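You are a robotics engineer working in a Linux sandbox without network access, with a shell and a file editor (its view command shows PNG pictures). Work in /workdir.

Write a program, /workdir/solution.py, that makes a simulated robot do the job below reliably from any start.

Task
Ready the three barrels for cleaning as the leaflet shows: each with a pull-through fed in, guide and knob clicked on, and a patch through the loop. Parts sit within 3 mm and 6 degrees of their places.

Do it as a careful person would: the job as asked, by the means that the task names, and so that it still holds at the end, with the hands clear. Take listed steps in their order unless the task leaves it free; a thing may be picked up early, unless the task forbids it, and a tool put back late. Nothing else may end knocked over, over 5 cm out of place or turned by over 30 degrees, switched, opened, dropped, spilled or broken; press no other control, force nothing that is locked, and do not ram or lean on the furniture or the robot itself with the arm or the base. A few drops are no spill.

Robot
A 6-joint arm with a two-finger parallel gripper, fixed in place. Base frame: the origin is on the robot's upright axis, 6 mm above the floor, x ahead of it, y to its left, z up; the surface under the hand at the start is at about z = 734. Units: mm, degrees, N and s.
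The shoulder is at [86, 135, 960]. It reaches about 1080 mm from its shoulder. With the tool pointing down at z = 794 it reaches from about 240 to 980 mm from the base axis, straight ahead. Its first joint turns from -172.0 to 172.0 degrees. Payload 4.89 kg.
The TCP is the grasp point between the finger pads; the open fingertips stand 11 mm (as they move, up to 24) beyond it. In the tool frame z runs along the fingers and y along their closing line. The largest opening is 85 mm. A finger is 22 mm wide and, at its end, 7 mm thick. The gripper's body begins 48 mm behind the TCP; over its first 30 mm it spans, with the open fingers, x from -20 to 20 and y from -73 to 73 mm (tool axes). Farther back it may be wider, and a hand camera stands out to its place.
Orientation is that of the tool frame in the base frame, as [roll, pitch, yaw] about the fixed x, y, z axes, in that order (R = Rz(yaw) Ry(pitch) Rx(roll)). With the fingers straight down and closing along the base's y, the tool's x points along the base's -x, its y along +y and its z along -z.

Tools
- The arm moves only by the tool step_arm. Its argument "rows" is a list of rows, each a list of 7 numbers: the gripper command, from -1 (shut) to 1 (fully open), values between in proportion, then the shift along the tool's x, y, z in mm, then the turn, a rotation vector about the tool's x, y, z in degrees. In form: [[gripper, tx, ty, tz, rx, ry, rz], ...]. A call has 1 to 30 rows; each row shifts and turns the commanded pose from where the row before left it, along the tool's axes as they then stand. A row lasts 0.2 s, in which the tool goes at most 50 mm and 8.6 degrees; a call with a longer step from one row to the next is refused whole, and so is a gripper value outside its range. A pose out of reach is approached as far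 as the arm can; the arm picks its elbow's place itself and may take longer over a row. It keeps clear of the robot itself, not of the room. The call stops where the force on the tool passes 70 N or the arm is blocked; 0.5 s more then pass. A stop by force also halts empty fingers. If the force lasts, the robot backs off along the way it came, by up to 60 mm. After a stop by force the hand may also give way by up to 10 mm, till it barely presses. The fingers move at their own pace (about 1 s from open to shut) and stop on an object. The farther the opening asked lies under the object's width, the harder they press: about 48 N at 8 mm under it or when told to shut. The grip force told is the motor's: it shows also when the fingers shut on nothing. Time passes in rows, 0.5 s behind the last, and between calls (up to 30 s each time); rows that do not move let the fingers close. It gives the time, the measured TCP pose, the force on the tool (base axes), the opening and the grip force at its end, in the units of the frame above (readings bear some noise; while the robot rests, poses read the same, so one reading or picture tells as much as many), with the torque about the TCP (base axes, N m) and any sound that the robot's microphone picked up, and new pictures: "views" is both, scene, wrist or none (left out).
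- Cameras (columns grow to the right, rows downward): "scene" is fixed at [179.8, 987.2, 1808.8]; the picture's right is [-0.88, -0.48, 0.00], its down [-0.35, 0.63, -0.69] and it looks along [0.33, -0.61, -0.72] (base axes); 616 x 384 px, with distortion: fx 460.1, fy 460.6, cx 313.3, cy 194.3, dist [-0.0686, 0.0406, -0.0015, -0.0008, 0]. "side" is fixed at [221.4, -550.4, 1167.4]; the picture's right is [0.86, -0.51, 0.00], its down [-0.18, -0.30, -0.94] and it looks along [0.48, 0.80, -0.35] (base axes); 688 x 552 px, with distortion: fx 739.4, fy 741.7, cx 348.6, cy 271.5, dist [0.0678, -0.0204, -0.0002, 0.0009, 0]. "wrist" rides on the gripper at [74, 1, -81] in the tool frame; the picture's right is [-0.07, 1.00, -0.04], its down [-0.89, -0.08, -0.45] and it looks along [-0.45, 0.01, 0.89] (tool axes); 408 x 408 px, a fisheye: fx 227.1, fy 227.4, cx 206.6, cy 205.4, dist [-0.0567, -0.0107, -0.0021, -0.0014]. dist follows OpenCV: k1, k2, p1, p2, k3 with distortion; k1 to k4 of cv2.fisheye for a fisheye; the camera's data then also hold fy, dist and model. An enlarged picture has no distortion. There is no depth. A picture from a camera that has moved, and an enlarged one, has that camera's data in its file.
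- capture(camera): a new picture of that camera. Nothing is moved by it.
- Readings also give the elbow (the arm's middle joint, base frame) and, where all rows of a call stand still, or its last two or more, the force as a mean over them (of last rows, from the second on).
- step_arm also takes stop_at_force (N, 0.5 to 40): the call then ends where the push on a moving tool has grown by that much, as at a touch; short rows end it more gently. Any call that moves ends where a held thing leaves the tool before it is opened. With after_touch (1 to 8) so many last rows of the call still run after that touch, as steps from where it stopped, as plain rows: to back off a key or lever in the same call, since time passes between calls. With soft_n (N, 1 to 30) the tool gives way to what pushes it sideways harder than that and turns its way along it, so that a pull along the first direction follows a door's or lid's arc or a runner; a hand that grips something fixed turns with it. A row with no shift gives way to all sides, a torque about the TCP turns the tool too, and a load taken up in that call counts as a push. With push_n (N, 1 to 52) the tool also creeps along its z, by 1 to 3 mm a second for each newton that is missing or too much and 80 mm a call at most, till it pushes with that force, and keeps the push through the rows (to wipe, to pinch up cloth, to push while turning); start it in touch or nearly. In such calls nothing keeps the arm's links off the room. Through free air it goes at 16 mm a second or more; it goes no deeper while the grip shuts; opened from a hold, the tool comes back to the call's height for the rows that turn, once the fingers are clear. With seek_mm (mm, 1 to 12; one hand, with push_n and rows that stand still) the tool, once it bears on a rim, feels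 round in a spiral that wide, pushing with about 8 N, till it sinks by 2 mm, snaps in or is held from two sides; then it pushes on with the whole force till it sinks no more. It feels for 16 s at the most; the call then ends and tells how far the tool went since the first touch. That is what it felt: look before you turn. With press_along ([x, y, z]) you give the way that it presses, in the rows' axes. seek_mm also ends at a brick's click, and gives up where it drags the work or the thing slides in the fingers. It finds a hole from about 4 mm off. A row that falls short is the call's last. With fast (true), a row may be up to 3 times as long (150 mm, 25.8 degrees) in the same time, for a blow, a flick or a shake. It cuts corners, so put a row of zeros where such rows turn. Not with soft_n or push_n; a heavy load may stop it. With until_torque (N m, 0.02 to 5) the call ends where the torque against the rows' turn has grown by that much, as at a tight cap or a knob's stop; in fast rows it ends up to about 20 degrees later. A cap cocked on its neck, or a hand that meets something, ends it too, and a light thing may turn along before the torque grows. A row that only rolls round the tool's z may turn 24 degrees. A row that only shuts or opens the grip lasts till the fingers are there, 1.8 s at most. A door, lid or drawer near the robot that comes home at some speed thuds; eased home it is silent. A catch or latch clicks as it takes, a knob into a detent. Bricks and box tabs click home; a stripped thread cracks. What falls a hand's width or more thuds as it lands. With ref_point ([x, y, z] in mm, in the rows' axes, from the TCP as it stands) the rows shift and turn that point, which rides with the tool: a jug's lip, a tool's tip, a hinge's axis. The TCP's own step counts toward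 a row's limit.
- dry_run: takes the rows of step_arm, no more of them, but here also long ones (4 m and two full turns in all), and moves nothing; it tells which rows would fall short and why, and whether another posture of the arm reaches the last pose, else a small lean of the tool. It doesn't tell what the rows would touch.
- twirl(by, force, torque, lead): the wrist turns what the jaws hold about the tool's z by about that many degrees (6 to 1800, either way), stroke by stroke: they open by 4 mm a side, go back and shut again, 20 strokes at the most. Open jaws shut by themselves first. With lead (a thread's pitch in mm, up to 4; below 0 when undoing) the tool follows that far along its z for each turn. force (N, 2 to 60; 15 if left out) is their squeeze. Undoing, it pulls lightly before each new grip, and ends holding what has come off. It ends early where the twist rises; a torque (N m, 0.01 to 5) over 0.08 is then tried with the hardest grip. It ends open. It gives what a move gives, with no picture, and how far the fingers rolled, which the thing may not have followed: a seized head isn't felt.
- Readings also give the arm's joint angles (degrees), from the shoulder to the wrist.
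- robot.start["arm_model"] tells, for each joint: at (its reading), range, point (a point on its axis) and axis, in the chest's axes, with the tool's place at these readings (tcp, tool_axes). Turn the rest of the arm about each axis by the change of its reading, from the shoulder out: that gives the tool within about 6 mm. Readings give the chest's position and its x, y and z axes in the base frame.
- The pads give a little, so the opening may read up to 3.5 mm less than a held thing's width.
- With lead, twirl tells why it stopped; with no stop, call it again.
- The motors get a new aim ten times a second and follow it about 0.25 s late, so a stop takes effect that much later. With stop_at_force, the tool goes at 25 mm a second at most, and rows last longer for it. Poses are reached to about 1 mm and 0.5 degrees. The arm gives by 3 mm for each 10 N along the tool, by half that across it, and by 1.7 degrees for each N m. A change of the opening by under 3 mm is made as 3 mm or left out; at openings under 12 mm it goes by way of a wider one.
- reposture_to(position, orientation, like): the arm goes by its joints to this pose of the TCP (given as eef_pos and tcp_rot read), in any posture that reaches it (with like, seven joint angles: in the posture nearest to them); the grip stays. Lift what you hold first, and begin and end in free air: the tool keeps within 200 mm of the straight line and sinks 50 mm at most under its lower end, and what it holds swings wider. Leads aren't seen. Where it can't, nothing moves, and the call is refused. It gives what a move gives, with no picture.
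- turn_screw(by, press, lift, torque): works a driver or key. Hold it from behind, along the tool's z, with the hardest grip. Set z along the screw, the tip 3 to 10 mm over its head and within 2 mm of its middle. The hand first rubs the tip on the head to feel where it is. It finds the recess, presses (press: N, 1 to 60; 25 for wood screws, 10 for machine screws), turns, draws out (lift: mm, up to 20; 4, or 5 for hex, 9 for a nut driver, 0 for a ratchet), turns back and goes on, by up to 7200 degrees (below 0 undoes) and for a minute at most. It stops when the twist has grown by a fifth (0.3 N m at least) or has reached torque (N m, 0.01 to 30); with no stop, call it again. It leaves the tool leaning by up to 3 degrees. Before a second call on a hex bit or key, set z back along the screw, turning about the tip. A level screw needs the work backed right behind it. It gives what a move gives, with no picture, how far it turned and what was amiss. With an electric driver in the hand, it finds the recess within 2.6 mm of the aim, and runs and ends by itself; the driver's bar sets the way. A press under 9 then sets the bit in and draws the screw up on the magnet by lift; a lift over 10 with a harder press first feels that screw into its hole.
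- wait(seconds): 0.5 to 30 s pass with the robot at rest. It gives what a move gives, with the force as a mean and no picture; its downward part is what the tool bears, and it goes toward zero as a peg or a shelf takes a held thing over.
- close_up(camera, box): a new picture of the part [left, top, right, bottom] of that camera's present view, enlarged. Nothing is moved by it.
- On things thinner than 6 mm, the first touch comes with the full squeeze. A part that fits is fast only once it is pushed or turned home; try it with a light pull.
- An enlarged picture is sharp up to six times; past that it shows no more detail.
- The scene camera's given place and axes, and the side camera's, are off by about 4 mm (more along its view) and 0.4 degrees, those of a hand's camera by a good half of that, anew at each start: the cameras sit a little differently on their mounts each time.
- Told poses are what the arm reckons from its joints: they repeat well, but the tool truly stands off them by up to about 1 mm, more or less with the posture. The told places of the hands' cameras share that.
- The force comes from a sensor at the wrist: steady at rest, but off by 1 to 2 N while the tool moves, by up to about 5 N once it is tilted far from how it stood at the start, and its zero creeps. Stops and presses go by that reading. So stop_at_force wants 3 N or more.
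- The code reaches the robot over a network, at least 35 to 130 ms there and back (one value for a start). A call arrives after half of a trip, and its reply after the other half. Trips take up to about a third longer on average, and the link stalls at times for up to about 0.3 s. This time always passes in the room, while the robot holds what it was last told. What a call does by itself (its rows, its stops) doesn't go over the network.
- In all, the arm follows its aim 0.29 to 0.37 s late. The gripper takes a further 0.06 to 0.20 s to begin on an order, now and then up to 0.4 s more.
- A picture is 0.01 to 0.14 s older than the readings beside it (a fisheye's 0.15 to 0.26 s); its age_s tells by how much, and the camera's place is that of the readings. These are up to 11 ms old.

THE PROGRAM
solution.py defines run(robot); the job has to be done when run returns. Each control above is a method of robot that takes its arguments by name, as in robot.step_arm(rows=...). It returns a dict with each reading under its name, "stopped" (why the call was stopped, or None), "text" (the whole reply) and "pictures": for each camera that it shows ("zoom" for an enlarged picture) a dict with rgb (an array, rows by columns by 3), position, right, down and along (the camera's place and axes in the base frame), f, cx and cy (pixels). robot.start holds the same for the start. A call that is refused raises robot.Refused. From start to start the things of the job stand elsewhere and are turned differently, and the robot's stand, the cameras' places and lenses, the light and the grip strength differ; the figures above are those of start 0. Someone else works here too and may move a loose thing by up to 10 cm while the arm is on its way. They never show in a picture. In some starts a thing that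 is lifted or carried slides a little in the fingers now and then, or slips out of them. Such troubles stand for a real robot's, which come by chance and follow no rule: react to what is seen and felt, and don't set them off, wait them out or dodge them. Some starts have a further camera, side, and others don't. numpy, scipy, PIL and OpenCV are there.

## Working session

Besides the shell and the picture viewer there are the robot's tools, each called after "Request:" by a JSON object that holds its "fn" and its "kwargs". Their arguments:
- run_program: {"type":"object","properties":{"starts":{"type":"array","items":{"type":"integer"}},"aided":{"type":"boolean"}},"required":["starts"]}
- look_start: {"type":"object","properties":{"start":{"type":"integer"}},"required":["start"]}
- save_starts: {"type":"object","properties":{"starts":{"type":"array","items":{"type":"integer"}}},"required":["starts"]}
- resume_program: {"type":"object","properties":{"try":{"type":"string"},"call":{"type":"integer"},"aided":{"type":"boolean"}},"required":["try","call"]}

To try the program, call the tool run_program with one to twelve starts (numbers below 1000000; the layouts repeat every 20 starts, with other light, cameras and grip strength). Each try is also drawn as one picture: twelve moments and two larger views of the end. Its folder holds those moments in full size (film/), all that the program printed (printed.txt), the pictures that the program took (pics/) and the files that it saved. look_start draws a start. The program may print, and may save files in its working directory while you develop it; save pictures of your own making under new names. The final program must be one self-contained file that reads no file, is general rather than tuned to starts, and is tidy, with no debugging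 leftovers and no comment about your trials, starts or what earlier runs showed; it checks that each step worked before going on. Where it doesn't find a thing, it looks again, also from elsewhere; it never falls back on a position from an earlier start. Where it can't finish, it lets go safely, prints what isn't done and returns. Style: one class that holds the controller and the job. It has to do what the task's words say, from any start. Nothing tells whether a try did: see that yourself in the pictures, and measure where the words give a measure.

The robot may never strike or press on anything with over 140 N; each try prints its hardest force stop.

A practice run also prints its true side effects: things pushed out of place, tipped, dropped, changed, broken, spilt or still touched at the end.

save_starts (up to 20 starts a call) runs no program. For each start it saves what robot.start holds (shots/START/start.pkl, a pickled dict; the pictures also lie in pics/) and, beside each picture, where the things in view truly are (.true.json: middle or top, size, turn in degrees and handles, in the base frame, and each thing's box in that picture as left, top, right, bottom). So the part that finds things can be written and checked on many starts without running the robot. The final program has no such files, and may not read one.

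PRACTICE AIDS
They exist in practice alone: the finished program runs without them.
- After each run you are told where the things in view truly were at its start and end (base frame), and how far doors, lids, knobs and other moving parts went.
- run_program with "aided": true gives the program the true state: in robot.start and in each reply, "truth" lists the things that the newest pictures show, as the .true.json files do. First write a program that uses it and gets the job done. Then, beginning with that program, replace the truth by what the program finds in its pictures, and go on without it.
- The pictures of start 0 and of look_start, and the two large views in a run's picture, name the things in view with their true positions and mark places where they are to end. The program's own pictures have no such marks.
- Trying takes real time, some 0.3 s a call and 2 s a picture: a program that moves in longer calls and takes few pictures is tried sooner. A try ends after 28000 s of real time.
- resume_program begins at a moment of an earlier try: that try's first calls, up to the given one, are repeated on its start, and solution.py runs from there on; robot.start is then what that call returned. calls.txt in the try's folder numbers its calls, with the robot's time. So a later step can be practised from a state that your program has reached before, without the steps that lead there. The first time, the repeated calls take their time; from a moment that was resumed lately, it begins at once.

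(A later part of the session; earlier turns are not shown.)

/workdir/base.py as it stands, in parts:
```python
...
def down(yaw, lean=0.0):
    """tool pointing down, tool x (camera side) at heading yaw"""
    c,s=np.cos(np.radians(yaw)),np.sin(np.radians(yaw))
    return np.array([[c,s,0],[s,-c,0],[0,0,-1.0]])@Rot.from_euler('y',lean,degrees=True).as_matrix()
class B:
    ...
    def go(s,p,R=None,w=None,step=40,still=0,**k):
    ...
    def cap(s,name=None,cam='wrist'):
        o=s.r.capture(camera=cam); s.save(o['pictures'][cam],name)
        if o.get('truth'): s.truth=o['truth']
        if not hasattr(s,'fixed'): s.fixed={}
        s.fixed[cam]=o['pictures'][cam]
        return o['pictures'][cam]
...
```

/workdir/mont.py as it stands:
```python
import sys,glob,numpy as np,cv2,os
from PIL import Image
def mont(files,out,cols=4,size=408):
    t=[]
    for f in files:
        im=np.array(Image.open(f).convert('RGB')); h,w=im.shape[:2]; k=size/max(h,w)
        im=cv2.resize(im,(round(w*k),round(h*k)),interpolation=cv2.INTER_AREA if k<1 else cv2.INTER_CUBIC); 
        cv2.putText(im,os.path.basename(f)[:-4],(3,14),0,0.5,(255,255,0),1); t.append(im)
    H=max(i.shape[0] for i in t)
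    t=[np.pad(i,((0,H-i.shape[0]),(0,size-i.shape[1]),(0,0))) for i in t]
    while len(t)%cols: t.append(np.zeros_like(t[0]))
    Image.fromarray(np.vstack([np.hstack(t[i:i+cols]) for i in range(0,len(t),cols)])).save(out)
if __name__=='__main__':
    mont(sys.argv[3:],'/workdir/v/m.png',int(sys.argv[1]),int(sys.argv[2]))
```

View /workdir/v/m.png

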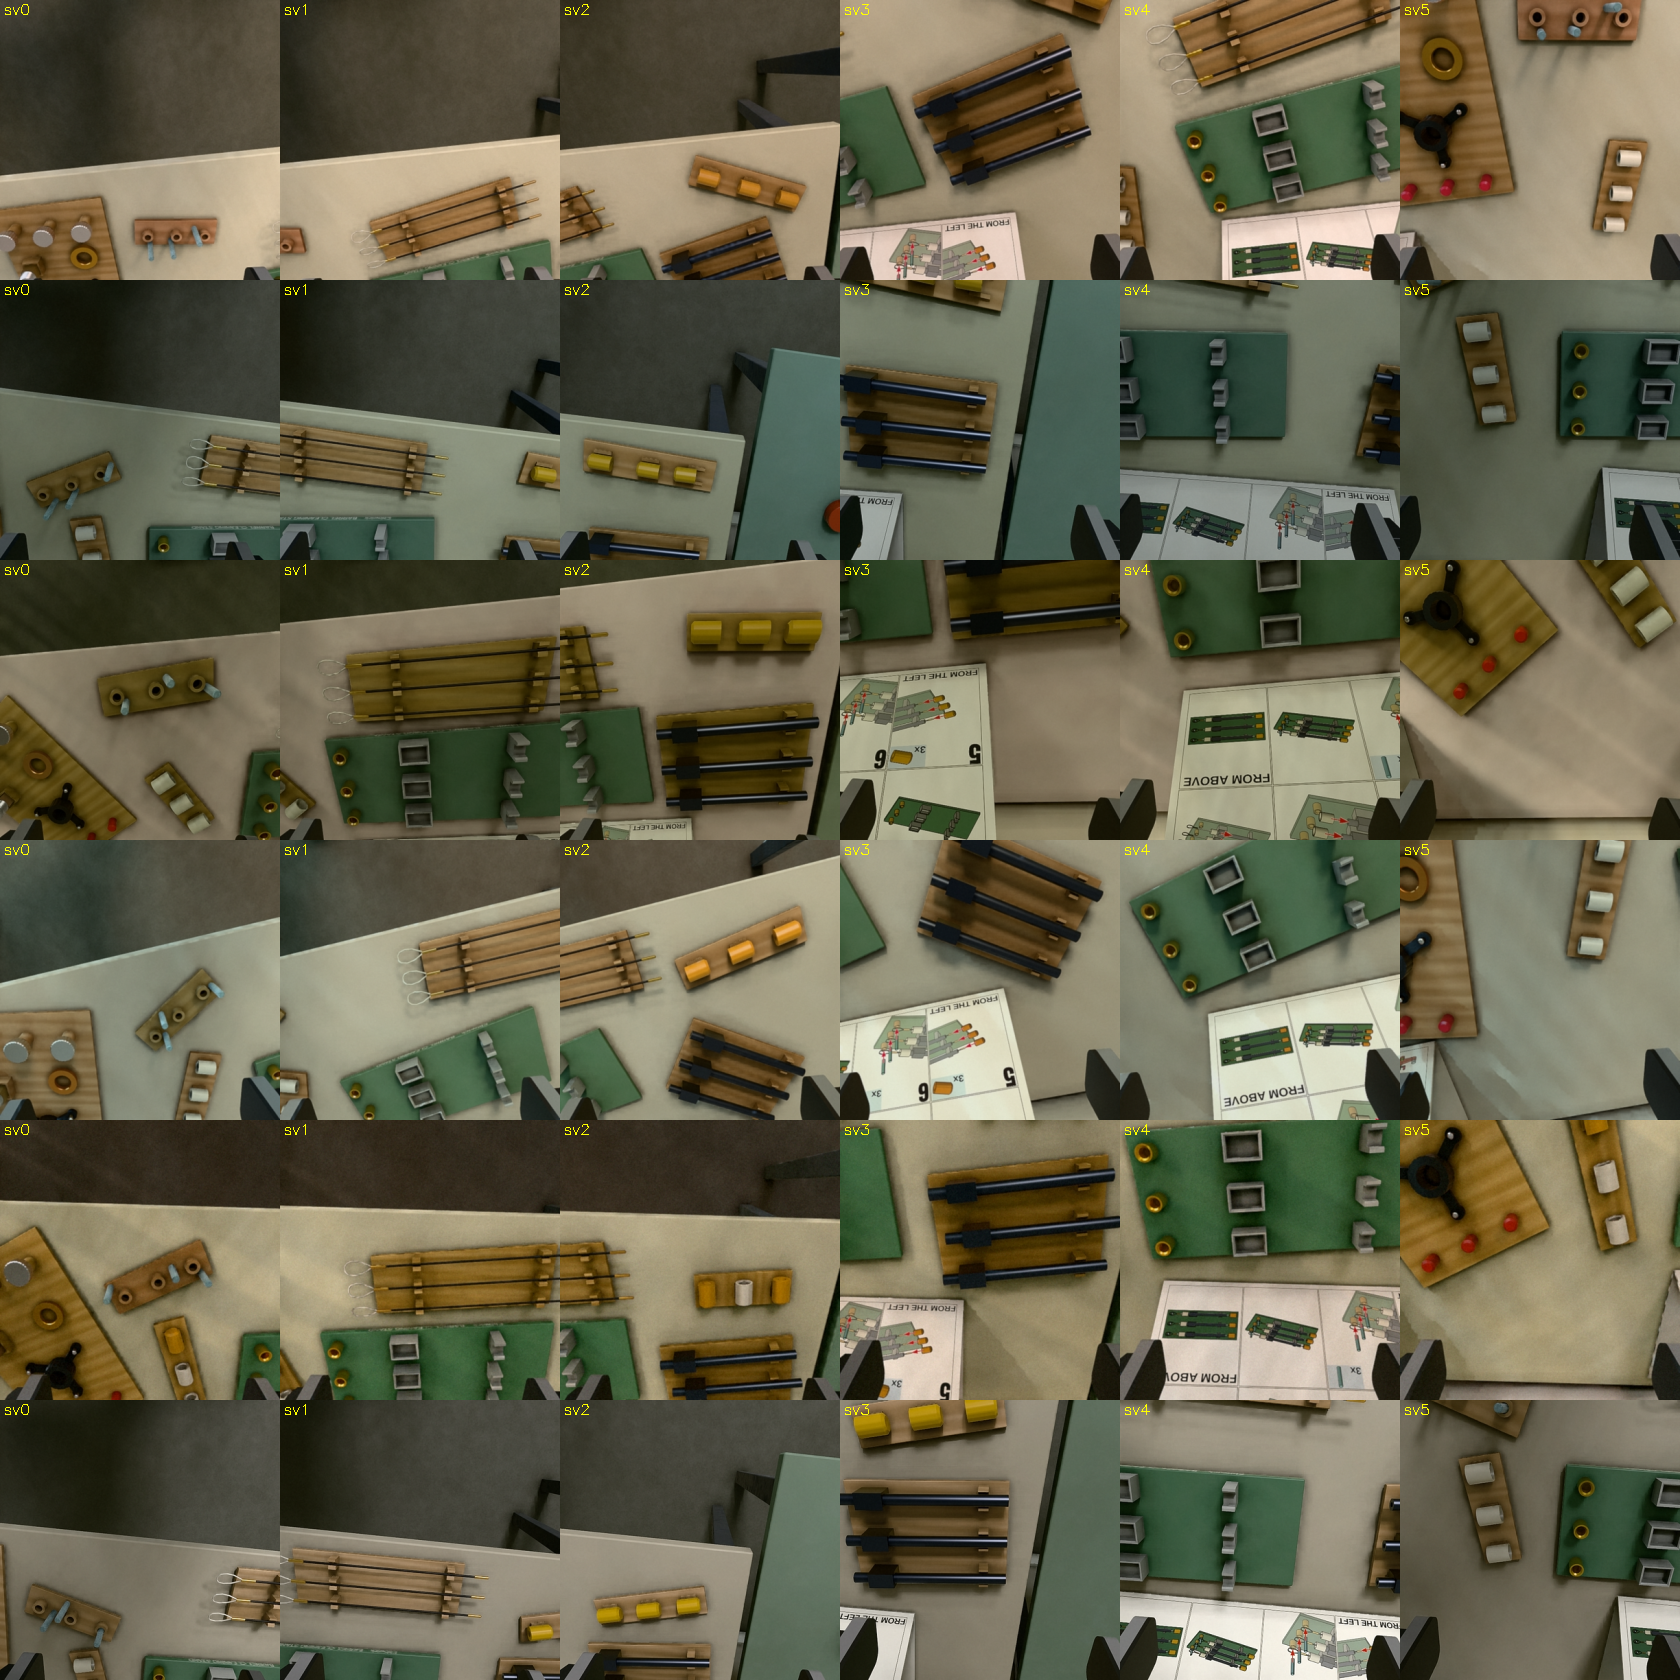

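```bash
cd /workdir && cat > e.py <<'EOF'
def H(y): return down(y)[:,0]
def run(robot):
    b=B(robot); b.cap(cam='scene'); T0=b.truth; st=np.array(T0[0]['centre']); z0=T0[0]['foot_top_z'][0]
    last=[T0]
    def look():
        b.cap(cam='scene'); return b.truth
    def near(T,name,c):
        L=[t for t in T if t['name']==name]
        return min(L,key=lambda t:np.linalg.norm(np.array(t['centre'])-c)) if L else None
    n=0
    for name,w,ww in (('pistol barrel',26,0),('bore guide',36,0),('pull-through',16,0),('pull knob',36,0),('rolled patch',20,6)):
        for t in [t for t in T0 if t['name']==name]:
            c=np.array(t['centre'])
            if np.hypot(c[0]-60,c[1])>880: continue
            def plan(t):
                c=np.array(t['centre']); y=t['yaw']
                if name=='pistol barrel':
                    y=y if np.sin(np.radians(y))<0 else y+180
                    if abs(np.sin(np.radians(y)))<.7: y=y+90 if np.cos(np.radians(y))<0 else y-90
                    c=c+H(y)*25+[0,0,5.4]
                elif name=='pull-through':
                    if abs(np.sin(np.radians(y)))<.7: y+=90
                elif name=='rolled patch': c=c+[0,0,12]; y=90
                y=(y-90)%180+90
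                return c,y
            if name in('bore guide','pull knob'):
                o=[u for u in T0 if u['name'] in('bore guide','pull knob') and u is not t]; u=min(o,key=lambda u:np.linalg.norm(np.array(u['centre'])-c))
                d=np.array(u['centre'])-c; a=np.degrees(np.arctan2(d[1],d[0]))
                continue
            g,y=plan(t)
            b.go([*b.cp[:2],z0+170],step=50); b.go([g[0],g[1],z0+170],down(y),w=w,step=50); b.go(g+[0,0,70],still=2); b.cap(); t1=near(b.truth,name,c)
            if np.linalg.norm(np.array(t1['centre'])-c)>2:
                print('MOVED',n,name,c,t['yaw'],t1['centre'],t1['yaw'],b.o['clock']); b.cap('moved%d'%n); continue
            b.go(g+[0,0,19],still=1); b.go(b.cp,w=ww,still=4); w0=b.o['grip_width']; b.cap(); t1=near(b.truth,name,c); r0=np.array(t1['centre'])-b.p
            if np.linalg.norm(np.array(t1['centre'])-c)>3: print('LATE',n,name,c,t1['centre'],w0)
            b.go(g+[0,0,100]); d=st-g; d[2]=0; d=d/np.linalg.norm(d)*min(150,np.linalg.norm(d))
            b.go(g+[0,0,100]+d,still=2); b.go(g+[0,0,100],still=2); b.cap(); t2=near(b.truth,name,b.p+r0); e=np.array(t2['centre'])-b.p-r0
            if np.linalg.norm(e)>1.8 or abs(t2['tilt']-t1['tilt'])>1: print('SLIP',n,name,e.round(1),t1['tilt'],t2['tilt'],t1['yaw'],t2['yaw'],w0,b.o['grip_width'],b.o['clock']); b.cap('slip%d'%n)
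            b.go(g+[0,0,30]); b.go(g+[0,0,19.5],step=5,still=1); b.go(b.cp,w=w,still=3); n+=1
    b.go([*b.cp[:2],z0+200]); print('n',n)
EOF
cat base.py e.py > solution.py
```

```text
(no output)
```

Request:
{"fn": "run_program", "kwargs": {"starts": [0,1,3,4,7,9,11,14], "aided": true}}

```text
start 0: the program ran to its end; ended at 162 s after 128 calls; force stops 0; side effects: none; picture: runs/017_start0/film.png
truly, at the start (base frame, mm): cleaning stand middle [753.0, 162.0, 758.0], turned -103.0 degrees; pistol barrel middle [667.0, 471.0, 757.0], turned -86.0 degrees; pull-through middle [557.0, 161.0, 757.0], turned 1.0 degrees; rolled patch middle [569.0, -37.0, 768.0], turned -85.0 degrees; pistol barrel middle [710.0, 472.0, 757.0], turned -92.0 degrees; pull-through middle [585.0, 161.0, 757.0], turned -179.0 degrees; rolled patch middle [588.0, -95.0, 768.0], turned 24.0 degrees; pistol barrel middle [772.0, 492.0, 757.0], turned -84.0 degrees; pull-through middle [616.0, 162.0, 757.0], turned 1.0 degrees; rolled patch middle [611.0, -145.0, 768.0], turned 24.0 degrees; bore guide middle [657.0, -105.0, 753.0], turned -81.0 degrees; pull knob middle [578.0, 479.0, 754.0], turned 144.0 degrees; bore guide middle [707.0, -97.0, 753.0], turned -81.0 degrees; pull knob middle [570.0, 423.0, 754.0], turned 170.0 degrees; bore guide middle [757.0, -89.0, 753.0], turned -81.0 degrees; pull knob middle [561.0, 366.0, 754.0], turned 170.0 degrees
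truly, at the end (base frame, mm): cleaning stand middle [753.0, 162.0, 758.0], turned -103.0 degrees; pistol barrel middle [667.0, 470.0, 757.0], turned -86.0 degrees; pull-through middle [556.0, 161.0, 757.0], turned 1.0 degrees; rolled patch middle [567.0, -36.0, 768.0], turned -86.0 degrees; pistol barrel middle [710.0, 473.0, 757.0], turned -92.0 degrees; pull-through middle [585.0, 162.0, 757.0], turned -179.0 degrees; rolled patch middle [584.0, -93.0, 768.0], turned 21.0 degrees; pistol barrel middle [772.0, 492.0, 757.0], turned -84.0 degrees; pull-through middle [615.0, 162.0, 757.0], turned 1.0 degrees; rolled patch middle [609.0, -145.0, 768.0], turned 17.0 degrees; bore guide middle [657.0, -105.0, 753.0], turned -81.0 degrees; pull knob middle [578.0, 479.0, 754.0], turned 144.0 degrees; bore guide middle [707.0, -97.0, 753.0], turned -81.0 degrees; pull knob middle [570.0, 423.0, 754.0], turned 170.0 degrees; bore guide middle [757.0, -89.0, 753.0], turned -81.0 degrees; pull knob middle [561.0, 366.0, 754.0], turned 170.0 degrees
n 9

start 1: the program ran to its end; ended at 107 s after 86 calls; force stops 0; side effects: none; picture: runs/017_start1/film.png
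truly, at the start (base frame, mm): cleaning stand middle [815.0, 237.0, 762.0], turned -90.0 degrees; pistol barrel middle [763.0, 555.0, 761.0], turned -98.0 degrees; pull-through middle [655.0, 202.0, 761.0], turned 2.0 degrees; rolled patch middle [643.0, 11.0, 771.0], turned -120.0 degrees; pistol barrel middle [812.0, 548.0, 761.0], turned -98.0 degrees; pull-through middle [684.0, 203.0, 761.0], turned 2.0 degrees; rolled patch middle [641.0, -27.0, 771.0], turned -168.0 degrees; pistol barrel middle [861.0, 541.0, 761.0], turned -98.0 degrees; pull-through middle [712.0, 204.0, 761.0], turned 2.0 degrees; rolled patch middle [643.0, -67.0, 771.0], turned 56.0 degrees; bore guide middle [734.0, -115.0, 756.0], turned 120.0 degrees; pull knob middle [622.0, 560.0, 757.0], turned 179.0 degrees; bore guide middle [781.0, -88.0, 756.0], turned 120.0 degrees; pull knob middle [621.0, 516.0, 757.0], turned 179.0 degrees; bore guide middle [829.0, -60.0, 756.0], turned 120.0 degrees; pull knob middle [620.0, 433.0, 757.0], turned 179.0 degrees
truly, at the end (base frame, mm): cleaning stand middle [815.0, 237.0, 762.0], turned -90.0 degrees; pistol barrel middle [763.0, 555.0, 761.0], turned -98.0 degrees; pull-through middle [655.0, 202.0, 761.0], turned 2.0 degrees; rolled patch middle [643.0, 12.0, 771.0], turned -120.0 degrees; pistol barrel middle [812.0, 548.0, 761.0], turned -98.0 degrees; pull-through middle [684.0, 203.0, 761.0], turned 2.0 degrees; rolled patch middle [641.0, -27.0, 771.0], turned -166.0 degrees; pistol barrel middle [861.0, 541.0, 761.0], turned -98.0 degrees; pull-through middle [713.0, 204.0, 761.0], turned 2.0 degrees; rolled patch middle [643.0, -67.0, 771.0], turned 53.0 degrees; bore guide middle [734.0, -115.0, 756.0], turned 120.0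 degrees; pull knob middle [622.0, 560.0, 757.0], turned 179.0 degrees; bore guide middle [781.0, -88.0, 756.0], turned 120.0 degrees; pull knob middle [621.0, 516.0, 757.0], turned 179.0 degrees; bore guide middle [829.0, -60.0, 756.0], turned 120.0 degrees; pull knob middle [620.0, 433.0, 757.0], turned 179.0 degrees
n 6

start 3: the program ran to its end; ended at 146 s after 114 calls; force stops 0; side effects: none; picture: runs/017_start3/film.png
truly, at the start (base frame, mm): cleaning stand middle [792.0, 230.0, 766.0], turned -79.0 degrees; pistol barrel middle [688.0, 510.0, 764.0], turned -76.0 degrees; pull-through middle [606.0, 156.0, 765.0], turned 2.0 degrees; rolled patch middle [697.0, -60.0, 775.0], turned 39.0 degrees; pistol barrel middle [735.0, 522.0, 764.0], turned -76.0 degrees; pull-through middle [635.0, 157.0, 765.0], turned 2.0 degrees; rolled patch middle [698.0, -84.0, 775.0], turned 176.0 degrees; pistol barrel middle [783.0, 533.0, 764.0], turned -76.0 degrees; pull-through middle [663.0, 158.0, 765.0], turned 2.0 degrees; rolled patch middle [695.0, -141.0, 775.0], turned -44.0 degrees; bore guide middle [813.0, -119.0, 761.0], turned 83.0 degrees; pull knob middle [611.0, 551.0, 762.0], turned -177.0 degrees; bore guide middle [866.0, -105.0, 760.0], turned -81.0 degrees; pull knob middle [614.0, 488.0, 762.0], turned -177.0 degrees; bore guide middle [920.0, -97.0, 760.0], turned -81.0 degrees; pull knob middle [617.0, 426.0, 762.0], turned -177.0 degrees
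truly, at the end (base frame, mm): cleaning stand middle [792.0, 230.0, 766.0], turned -79.0 degrees; pistol barrel middle [688.0, 510.0, 764.0], turned -76.0 degrees; pull-through middle [606.0, 156.0, 765.0], turned 2.0 degrees; rolled patch middle [696.0, -60.0, 775.0], turned 42.0 degrees; pistol barrel middle [735.0, 522.0, 764.0], turned -76.0 degrees; pull-through middle [634.0, 156.0, 765.0], turned 2.0 degrees; rolled patch middle [697.0, -84.0, 775.0], turned 175.0 degrees; pistol barrel middle [783.0, 533.0, 764.0], turned -76.0 degrees; pull-through middle [662.0, 158.0, 765.0], turned 2.0 degrees; rolled patch middle [694.0, -141.0, 775.0], turned -44.0 degrees; bore guide middle [813.0, -119.0, 761.0], turned 83.0 degrees; pull knob middle [611.0, 551.0, 762.0], turned -177.0 degrees; bore guide middle [866.0, -105.0, 760.0], turned -81.0 degrees; pull knob middle [614.0, 488.0, 762.0], turned -177.0 degrees; bore guide middle [920.0, -97.0, 760.0], turned -81.0 degrees; pull knob middle [617.0, 426.0, 762.0], turned -177.0 degrees
n 8

start 4: the program ran to its end; ended at 107 s after 86 calls; force stops 0; side effects: none; picture: runs/017_start4/film.png
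truly, at the start (base frame, mm): cleaning stand middle [860.0, 193.0, 761.0], turned -82.0 degrees; pistol barrel middle [827.0, 490.0, 760.0], turned -75.0 degrees; pull-through middle [683.0, 161.0, 761.0], turned 176.0 degrees; rolled patch middle [705.0, -62.0, 771.0], turned -66.0 degrees; pistol barrel middle [874.0, 503.0, 760.0], turned -75.0 degrees; pull-through middle [711.0, 159.0, 761.0], turned 176.0 degrees; rolled patch middle [662.0, -109.0, 771.0], turned 178.0 degrees; pistol barrel middle [921.0, 515.0, 760.0], turned -75.0 degrees; pull-through middle [740.0, 157.0, 761.0], turned -4.0 degrees; rolled patch middle [692.0, -125.0, 771.0], turned 16.0 degrees; bore guide middle [708.0, 616.0, 757.0], turned 8.0 degrees; pull knob middle [777.0, -114.0, 758.0], turned 124.0 degrees; bore guide middle [716.0, 562.0, 757.0], turned 6.0 degrees; pull knob middle [828.0, -81.0, 758.0], turned 124.0 degrees; bore guide middle [723.0, 509.0, 757.0], turned 8.0 degrees; pull knob middle [878.0, -48.0, 758.0], turned 124.0 degrees
truly, at the end (base frame, mm): cleaning stand middle [860.0, 193.0, 761.0], turned -82.0 degrees; pistol barrel middle [827.0, 490.0, 760.0], turned -75.0 degrees; pull-through middle [684.0, 161.0, 761.0], turned 176.0 degrees; rolled patch middle [706.0, -62.0, 771.0], turned -67.0 degrees; pistol barrel middle [874.0, 503.0, 760.0], turned -75.0 degrees; pull-through middle [713.0, 159.0, 761.0], turned 176.0 degrees; rolled patch middle [663.0, -109.0, 771.0], turned 177.0 degrees; pistol barrel middle [921.0, 515.0, 760.0], turned -75.0 degrees; pull-through middle [740.0, 157.0, 761.0], turned -4.0 degrees; rolled patch middle [693.0, -125.0, 771.0], turned 15.0 degrees; bore guide middle [708.0, 616.0, 757.0], turned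 8.0 degrees; pull knob middle [777.0, -114.0, 758.0], turned 124.0 degrees; bore guide middle [716.0, 562.0, 757.0], turned 6.0 degrees; pull knob middle [828.0, -81.0, 758.0], turned 124.0 degrees; bore guide middle [723.0, 509.0, 757.0], turned 8.0 degrees; pull knob middle [878.0, -48.0, 758.0], turned 124.0 degrees
n 6

start 7: the program ran to its end; ended at 154 s after 114 calls; force stops 0; side effects: none; picture: runs/017_start7/film.png
truly, at the start (base frame, mm): cleaning stand middle [792.0, 200.0, 767.0], turned -98.0 degrees; pistol barrel middle [693.0, 515.0, 766.0], turned -101.0 degrees; pull-through middle [570.0, 216.0, 766.0], turned 173.0 degrees; rolled patch middle [569.0, -43.0, 777.0], turned 18.0 degrees; pistol barrel middle [743.0, 505.0, 766.0], turned -101.0 degrees; pull-through middle [599.0, 212.0, 766.0], turned 173.0 degrees; rolled patch middle [551.0, -58.0, 777.0], turned -71.0 degrees; pistol barrel middle [793.0, 495.0, 766.0], turned -101.0 degrees; pull-through middle [629.0, 209.0, 766.0], turned -7.0 degrees; rolled patch middle [549.0, -98.0, 777.0], turned 18.0 degrees; bore guide middle [734.0, -80.0, 761.0], turned -87.0 degrees; pull knob middle [610.0, 576.0, 763.0], turned 179.0 degrees; bore guide middle [788.0, -77.0, 761.0], turned -87.0 degrees; pull knob middle [611.0, 519.0, 763.0], turned 65.0 degrees; bore guide middle [842.0, -74.0, 761.0], turned -87.0 degrees; pull knob middle [612.0, 462.0, 763.0], turned 179.0 degrees
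truly, at the end (base frame, mm): cleaning stand middle [792.0, 200.0, 767.0], turned -98.0 degrees; pistol barrel middle [694.0, 515.0, 766.0], turned -101.0 degrees; pull-through middle [571.0, 216.0, 766.0], turned 173.0 degrees; rolled patch middle [569.0, -44.0, 777.0], turned 15.0 degrees; pistol barrel middle [744.0, 506.0, 766.0], turned -101.0 degrees; pull-through middle [600.0, 212.0, 766.0], turned 173.0 degrees; rolled patch middle [551.0, -58.0, 777.0], turned -72.0 degrees; pistol barrel middle [793.0, 495.0, 766.0], turned -101.0 degrees; pull-through middle [630.0, 208.0, 766.0], turned -7.0 degrees; rolled patch middle [548.0, -98.0, 777.0], turned 18.0 degrees; bore guide middle [734.0, -80.0, 761.0], turned -87.0 degrees; pull knob middle [610.0, 576.0, 763.0], turned 179.0 degrees; bore guide middle [788.0, -77.0, 761.0], turned -87.0 degrees; pull knob middle [611.0, 519.0, 763.0], turned 65.0 degrees; bore guide middle [842.0, -74.0, 761.0], turned -87.0 degrees; pull knob middle [612.0, 462.0, 763.0], turned 179.0 degrees
n 8

start 9: the program ran to its end; ended at 116 s after 86 calls; force stops 0; side effects: none; picture: runs/017_start9/film.png
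truly, at the start (base frame, mm): cleaning stand middle [847.0, 223.0, 769.0], turned -84.0 degrees; pistol barrel middle [771.0, 581.0, 768.0], turned -80.0 degrees; pull-through middle [670.0, 235.0, 768.0], turned -180.0 degrees; rolled patch middle [736.0, 40.0, 778.0], turned 114.0 degrees; pistol barrel middle [820.0, 590.0, 768.0], turned -80.0 degrees; pull-through middle [699.0, 235.0, 768.0], turned 0.0 degrees; rolled patch middle [726.0, 16.0, 778.0], turned -121.0 degrees; pistol barrel middle [869.0, 598.0, 768.0], turned -80.0 degrees; pull-through middle [728.0, 235.0, 768.0], turned 0.0 degrees; rolled patch middle [709.0, -18.0, 778.0], turned 80.0 degrees; bore guide middle [816.0, -22.0, 763.0], turned -86.0 degrees; pull knob middle [687.0, 564.0, 765.0], turned -2.0 degrees; bore guide middle [871.0, -7.0, 763.0], turned -82.0 degrees; pull knob middle [684.0, 503.0, 765.0], turned -2.0 degrees; bore guide middle [926.0, 1.0, 763.0], turned -82.0 degrees; pull knob middle [682.0, 443.0, 765.0], turned -2.0 degrees
truly, at the end (base frame, mm): cleaning stand middle [847.0, 223.0, 769.0], turned -84.0 degrees; pistol barrel middle [771.0, 581.0, 768.0], turned -80.0 degrees; pull-through middle [670.0, 235.0, 768.0], turned 180.0 degrees; rolled patch middle [736.0, 40.0, 778.0], turned 113.0 degrees; pistol barrel middle [820.0, 590.0, 768.0], turned -80.0 degrees; pull-through middle [699.0, 235.0, 768.0], turned 0.0 degrees; rolled patch middle [726.0, 16.0, 778.0], turned -136.0 degrees; pistol barrel middle [869.0, 598.0, 768.0], turned -80.0 degrees; pull-through middle [728.0, 235.0, 768.0], turned 0.0 degrees; rolled patch middle [709.0, -19.0, 778.0], turned 78.0 degrees; bore guide middle [816.0, -22.0, 763.0], turned -86.0 degrees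; pull knob middle [687.0, 564.0, 765.0], turned -2.0 degrees; bore guide middle [871.0, -7.0, 763.0], turned -82.0 degrees; pull knob middle [684.0, 503.0, 765.0], turned -2.0 degrees; bore guide middle [926.0, 1.0, 763.0], turned -82.0 degrees; pull knob middle [682.0, 443.0, 765.0], turned -2.0 degrees
n 6

start 11: the program ran to its end; ended at 126 s after 100 calls; force stops 0; side effects: none; picture: runs/017_start11/film.png
truly, at the start (base frame, mm): cleaning stand middle [806.0, 86.0, 759.0], turned -87.0 degrees; pistol barrel middle [780.0, 438.0, 758.0], turned -95.0 degrees; pull-through middle [612.0, 111.0, 759.0], turned -5.0 degrees; rolled patch middle [642.0, -135.0, 769.0], turned 179.0 degrees; pistol barrel middle [831.0, 446.0, 758.0], turned -94.0 degrees; pull-through middle [639.0, 108.0, 759.0], turned 175.0 degrees; rolled patch middle [686.0, -185.0, 769.0], turned -37.0 degrees; pistol barrel middle [879.0, 443.0, 758.0], turned -94.0 degrees; pull-through middle [667.0, 106.0, 759.0], turned -5.0 degrees; rolled patch middle [704.0, -215.0, 769.0], turned -151.0 degrees; bore guide middle [753.0, -171.0, 755.0], turned -122.0 degrees; pull knob middle [655.0, 503.0, 755.0], turned 175.0 degrees; bore guide middle [803.0, -162.0, 755.0], turned -80.0 degrees; pull knob middle [651.0, 453.0, 755.0], turned 173.0 degrees; bore guide middle [852.0, -153.0, 755.0], turned -170.0 degrees; pull knob middle [642.0, 388.0, 755.0], turned 173.0 degrees
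truly, at the end (base frame, mm): cleaning stand middle [806.0, 86.0, 759.0], turned -87.0 degrees; pistol barrel middle [779.0, 439.0, 758.0], turned -95.0 degrees; pull-through middle [612.0, 111.0, 759.0], turned -5.0 degrees; rolled patch middle [643.0, -135.0, 769.0], turned 178.0 degrees; pistol barrel middle [831.0, 446.0, 758.0], turned -93.0 degrees; pull-through middle [639.0, 108.0, 759.0], turned 175.0 degrees; rolled patch middle [687.0, -185.0, 769.0], turned -41.0 degrees; pistol barrel middle [879.0, 443.0, 758.0], turned -93.0 degrees; pull-through middle [667.0, 107.0, 759.0], turned -5.0 degrees; rolled patch middle [706.0, -215.0, 769.0], turned -154.0 degrees; bore guide middle [753.0, -171.0, 755.0], turned -122.0 degrees; pull knob middle [655.0, 503.0, 755.0], turned 175.0 degrees; bore guide middle [803.0, -162.0, 755.0], turned -80.0 degrees; pull knob middle [651.0, 453.0, 755.0], turned 173.0 degrees; bore guide middle [852.0, -153.0, 755.0], turned -170.0 degrees; pull knob middle [642.0, 388.0, 755.0], turned 173.0 degrees
n 7

start 14: the program ran to its end; ended at 152 s after 128 calls; force stops 0; side effects: none; picture: runs/017_start14/film.png
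truly, at the start (base frame, mm): cleaning stand middle [674.0, 282.0, 766.0], turned -82.0 degrees; pistol barrel middle [586.0, 587.0, 765.0], turned -82.0 degrees; pull-through middle [500.0, 258.0, 766.0], turned 7.0 degrees; rolled patch middle [532.0, 4.0, 777.0], turned 78.0 degrees; pistol barrel middle [642.0, 595.0, 765.0], turned -82.0 degrees; pull-through middle [532.0, 262.0, 766.0], turned 7.0 degrees; rolled patch middle [524.0, -49.0, 777.0], turned -56.0 degrees; pistol barrel middle [697.0, 603.0, 765.0], turned -82.0 degrees; pull-through middle [564.0, 266.0, 766.0], turned 7.0 degrees; rolled patch middle [557.0, -99.0, 777.0], turned 24.0 degrees; bore guide middle [675.0, -35.0, 760.0], turned -47.0 degrees; pull knob middle [470.0, 650.0, 761.0], turned -179.0 degrees; bore guide middle [711.0, -1.0, 760.0], turned -47.0 degrees; pull knob middle [472.0, 594.0, 761.0], turned -179.0 degrees; bore guide middle [747.0, 33.0, 760.0], turned -47.0 degrees; pull knob middle [474.0, 539.0, 761.0], turned -179.0 degrees
truly, at the end (base frame, mm): cleaning stand middle [674.0, 282.0, 766.0], turned -82.0 degrees; pistol barrel middle [586.0, 588.0, 765.0], turned -82.0 degrees; pull-through middle [501.0, 259.0, 766.0], turned 7.0 degrees; rolled patch middle [532.0, 5.0, 777.0], turned 77.0 degrees; pistol barrel middle [642.0, 595.0, 765.0], turned -82.0 degrees; pull-through middle [533.0, 262.0, 766.0], turned 7.0 degrees; rolled patch middle [524.0, -49.0, 777.0], turned -55.0 degrees; pistol barrel middle [697.0, 604.0, 765.0], turned -82.0 degrees; pull-through middle [564.0, 266.0, 766.0], turned 7.0 degrees; rolled patch middle [557.0, -99.0, 777.0], turned 23.0 degrees; bore guide middle [675.0, -35.0, 760.0], turned -47.0 degrees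; pull knob middle [470.0, 650.0, 761.0], turned -179.0 degrees; bore guide middle [711.0, -1.0, 760.0], turned -47.0 degrees; pull knob middle [472.0, 594.0, 761.0], turned -179.0 degrees; bore guide middle [747.0, 33.0, 760.0], turned -47.0 degrees; pull knob middle [474.0, 539.0, 761.0], turned -179.0 degrees
n 9
```

```bash
cd /workdir && python3 mont.py 4 408 runs/004_start0/fing{0,25,50,85}.png runs/003_start0/{guideA,guideB,knobA,knobB}.png runs/005_start0/{hb,hg,hp}.png runs/006_start0/hk.png runs/003_start0/{loop,tip,barrel}.png runs/009_start0/hr.png; ls runs/004_start0 runs/003_start0 | grep png | tr '\n' ' '; python3 -c "
from tools import *
z=L('runs/016_start0/pads.pkl'); print({k:v for k,v in z.items() if k!='rgb'})
s=L('shots/0/start.pkl'); print(s['arm_model']); print({k:v for k,v in s['pictures']['wrist'].items() if k!='rgb'}); print(s.keys())"
```

```text
barrel.png barrel_w.png cup.png cup2.png cup_w.png film.png guideA.png guideA_w.png guideB.png guideB_w.png guideT.png guideT_w.png knobA.png knobA_w.png knobB.png knobB_w.png knobT.png knobT_w.png loop.png loop_w.png pocket.png pocket2.png pocket_w.png stand.png stand_w.png tip.png tip_w.png bl0.png bl1.png bl2.png cp0.png cp1.png cp2.png cps0.png cps1.png cps2.png film.png fing0.png fing25.png fing50.png fing85.png fk0.png fk1.png fk2.png fks0.png fks1.png fks2.png fw0.png fw25.png fw50.png fw85.png mz0.png mz1.png mz2.png pk0.png pk1.png pk2.png pks0.png pks1.png pks2.png {'position': array([678.4,   0.6, 945.7]), 'right': array([-0.96,  0.29,  0.04]), 'down': array([0.27, 0.85, 0.45]), 'along': array([ 0.1 ,  0.44, -0.89]), 'f': 727.5, 'cx': 217.2, 'cy': 87.9, 'age_s': 0.203, 'p': array([696.9,  70.3, 865. ]), 'R': array([[-0.22, -0.97,  0.  ],
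       [-0.97,  0.22,  0.  ],
       [-0.01, -0.  , -1.  ]])}
{'at': [-10.98, 1.13, 0.0, 106.23, 107.38, 90.01, -11.0], 'range': [[-170.0, 170.0], [-95.0, 112.0], [0.0, 0.0], [2.0, 164.0], [-66.0, 273.0], [-170.0, 170.0], [-175.0, 175.0]], 'point': [[60.0, 0.0, 0.0], [86.3, 135.5, 0.0], [86.3, 135.5, 0.0], [69.6, 5.3, 424.9], [436.9, -66.0, 307.9], [461.1, 58.7, 307.9], [559.3, 39.6, 208.0]], 'axis': [[0.0, 0.0, 1.0], [0.1905, 0.9817, 0.0], [0.0, 0.0, 0.0], [0.1905, 0.9817, 0.0], [-0.1905, -0.9817, 0.0], [-0.9817, 0.1905, -0.0003], [0.0002, -0.0002, -1.0]], 'slides': [False, False, False, False, False, False, False], 'tcp': [559.3, 39.6, 65.9], 'tool_axes': [[-1.0, -0.0003, -0.0002], [-0.0003, 1.0, -0.0002], [0.0002, -0.0002, -1.0]]}
{'position': array([ 487.6,   41.8, 1107.1]), 'right': array([0.07, 1.  , 0.04]), 'down': array([ 0.89, -0.08,  0.45]), 'along': array([ 0.45,  0.01, -0.89]), 'f': 227.1, 'cx': 206.6, 'cy': 205.4, 'fy': 227.4, 'dist': array([-0.06, -0.01, -0.  , -0.  ]), 'model': 'fisheye', 'age_s': 0.211}
dict_keys(['stopped', 'text', 'clock', 'eef_pos', 'tcp_rot', 'force', 'moment', 'grip_width', 'grip_force', 'joint angles', 'elbow', 'chest position', 'chest axes', 'pictures', 'arm_model'])
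```

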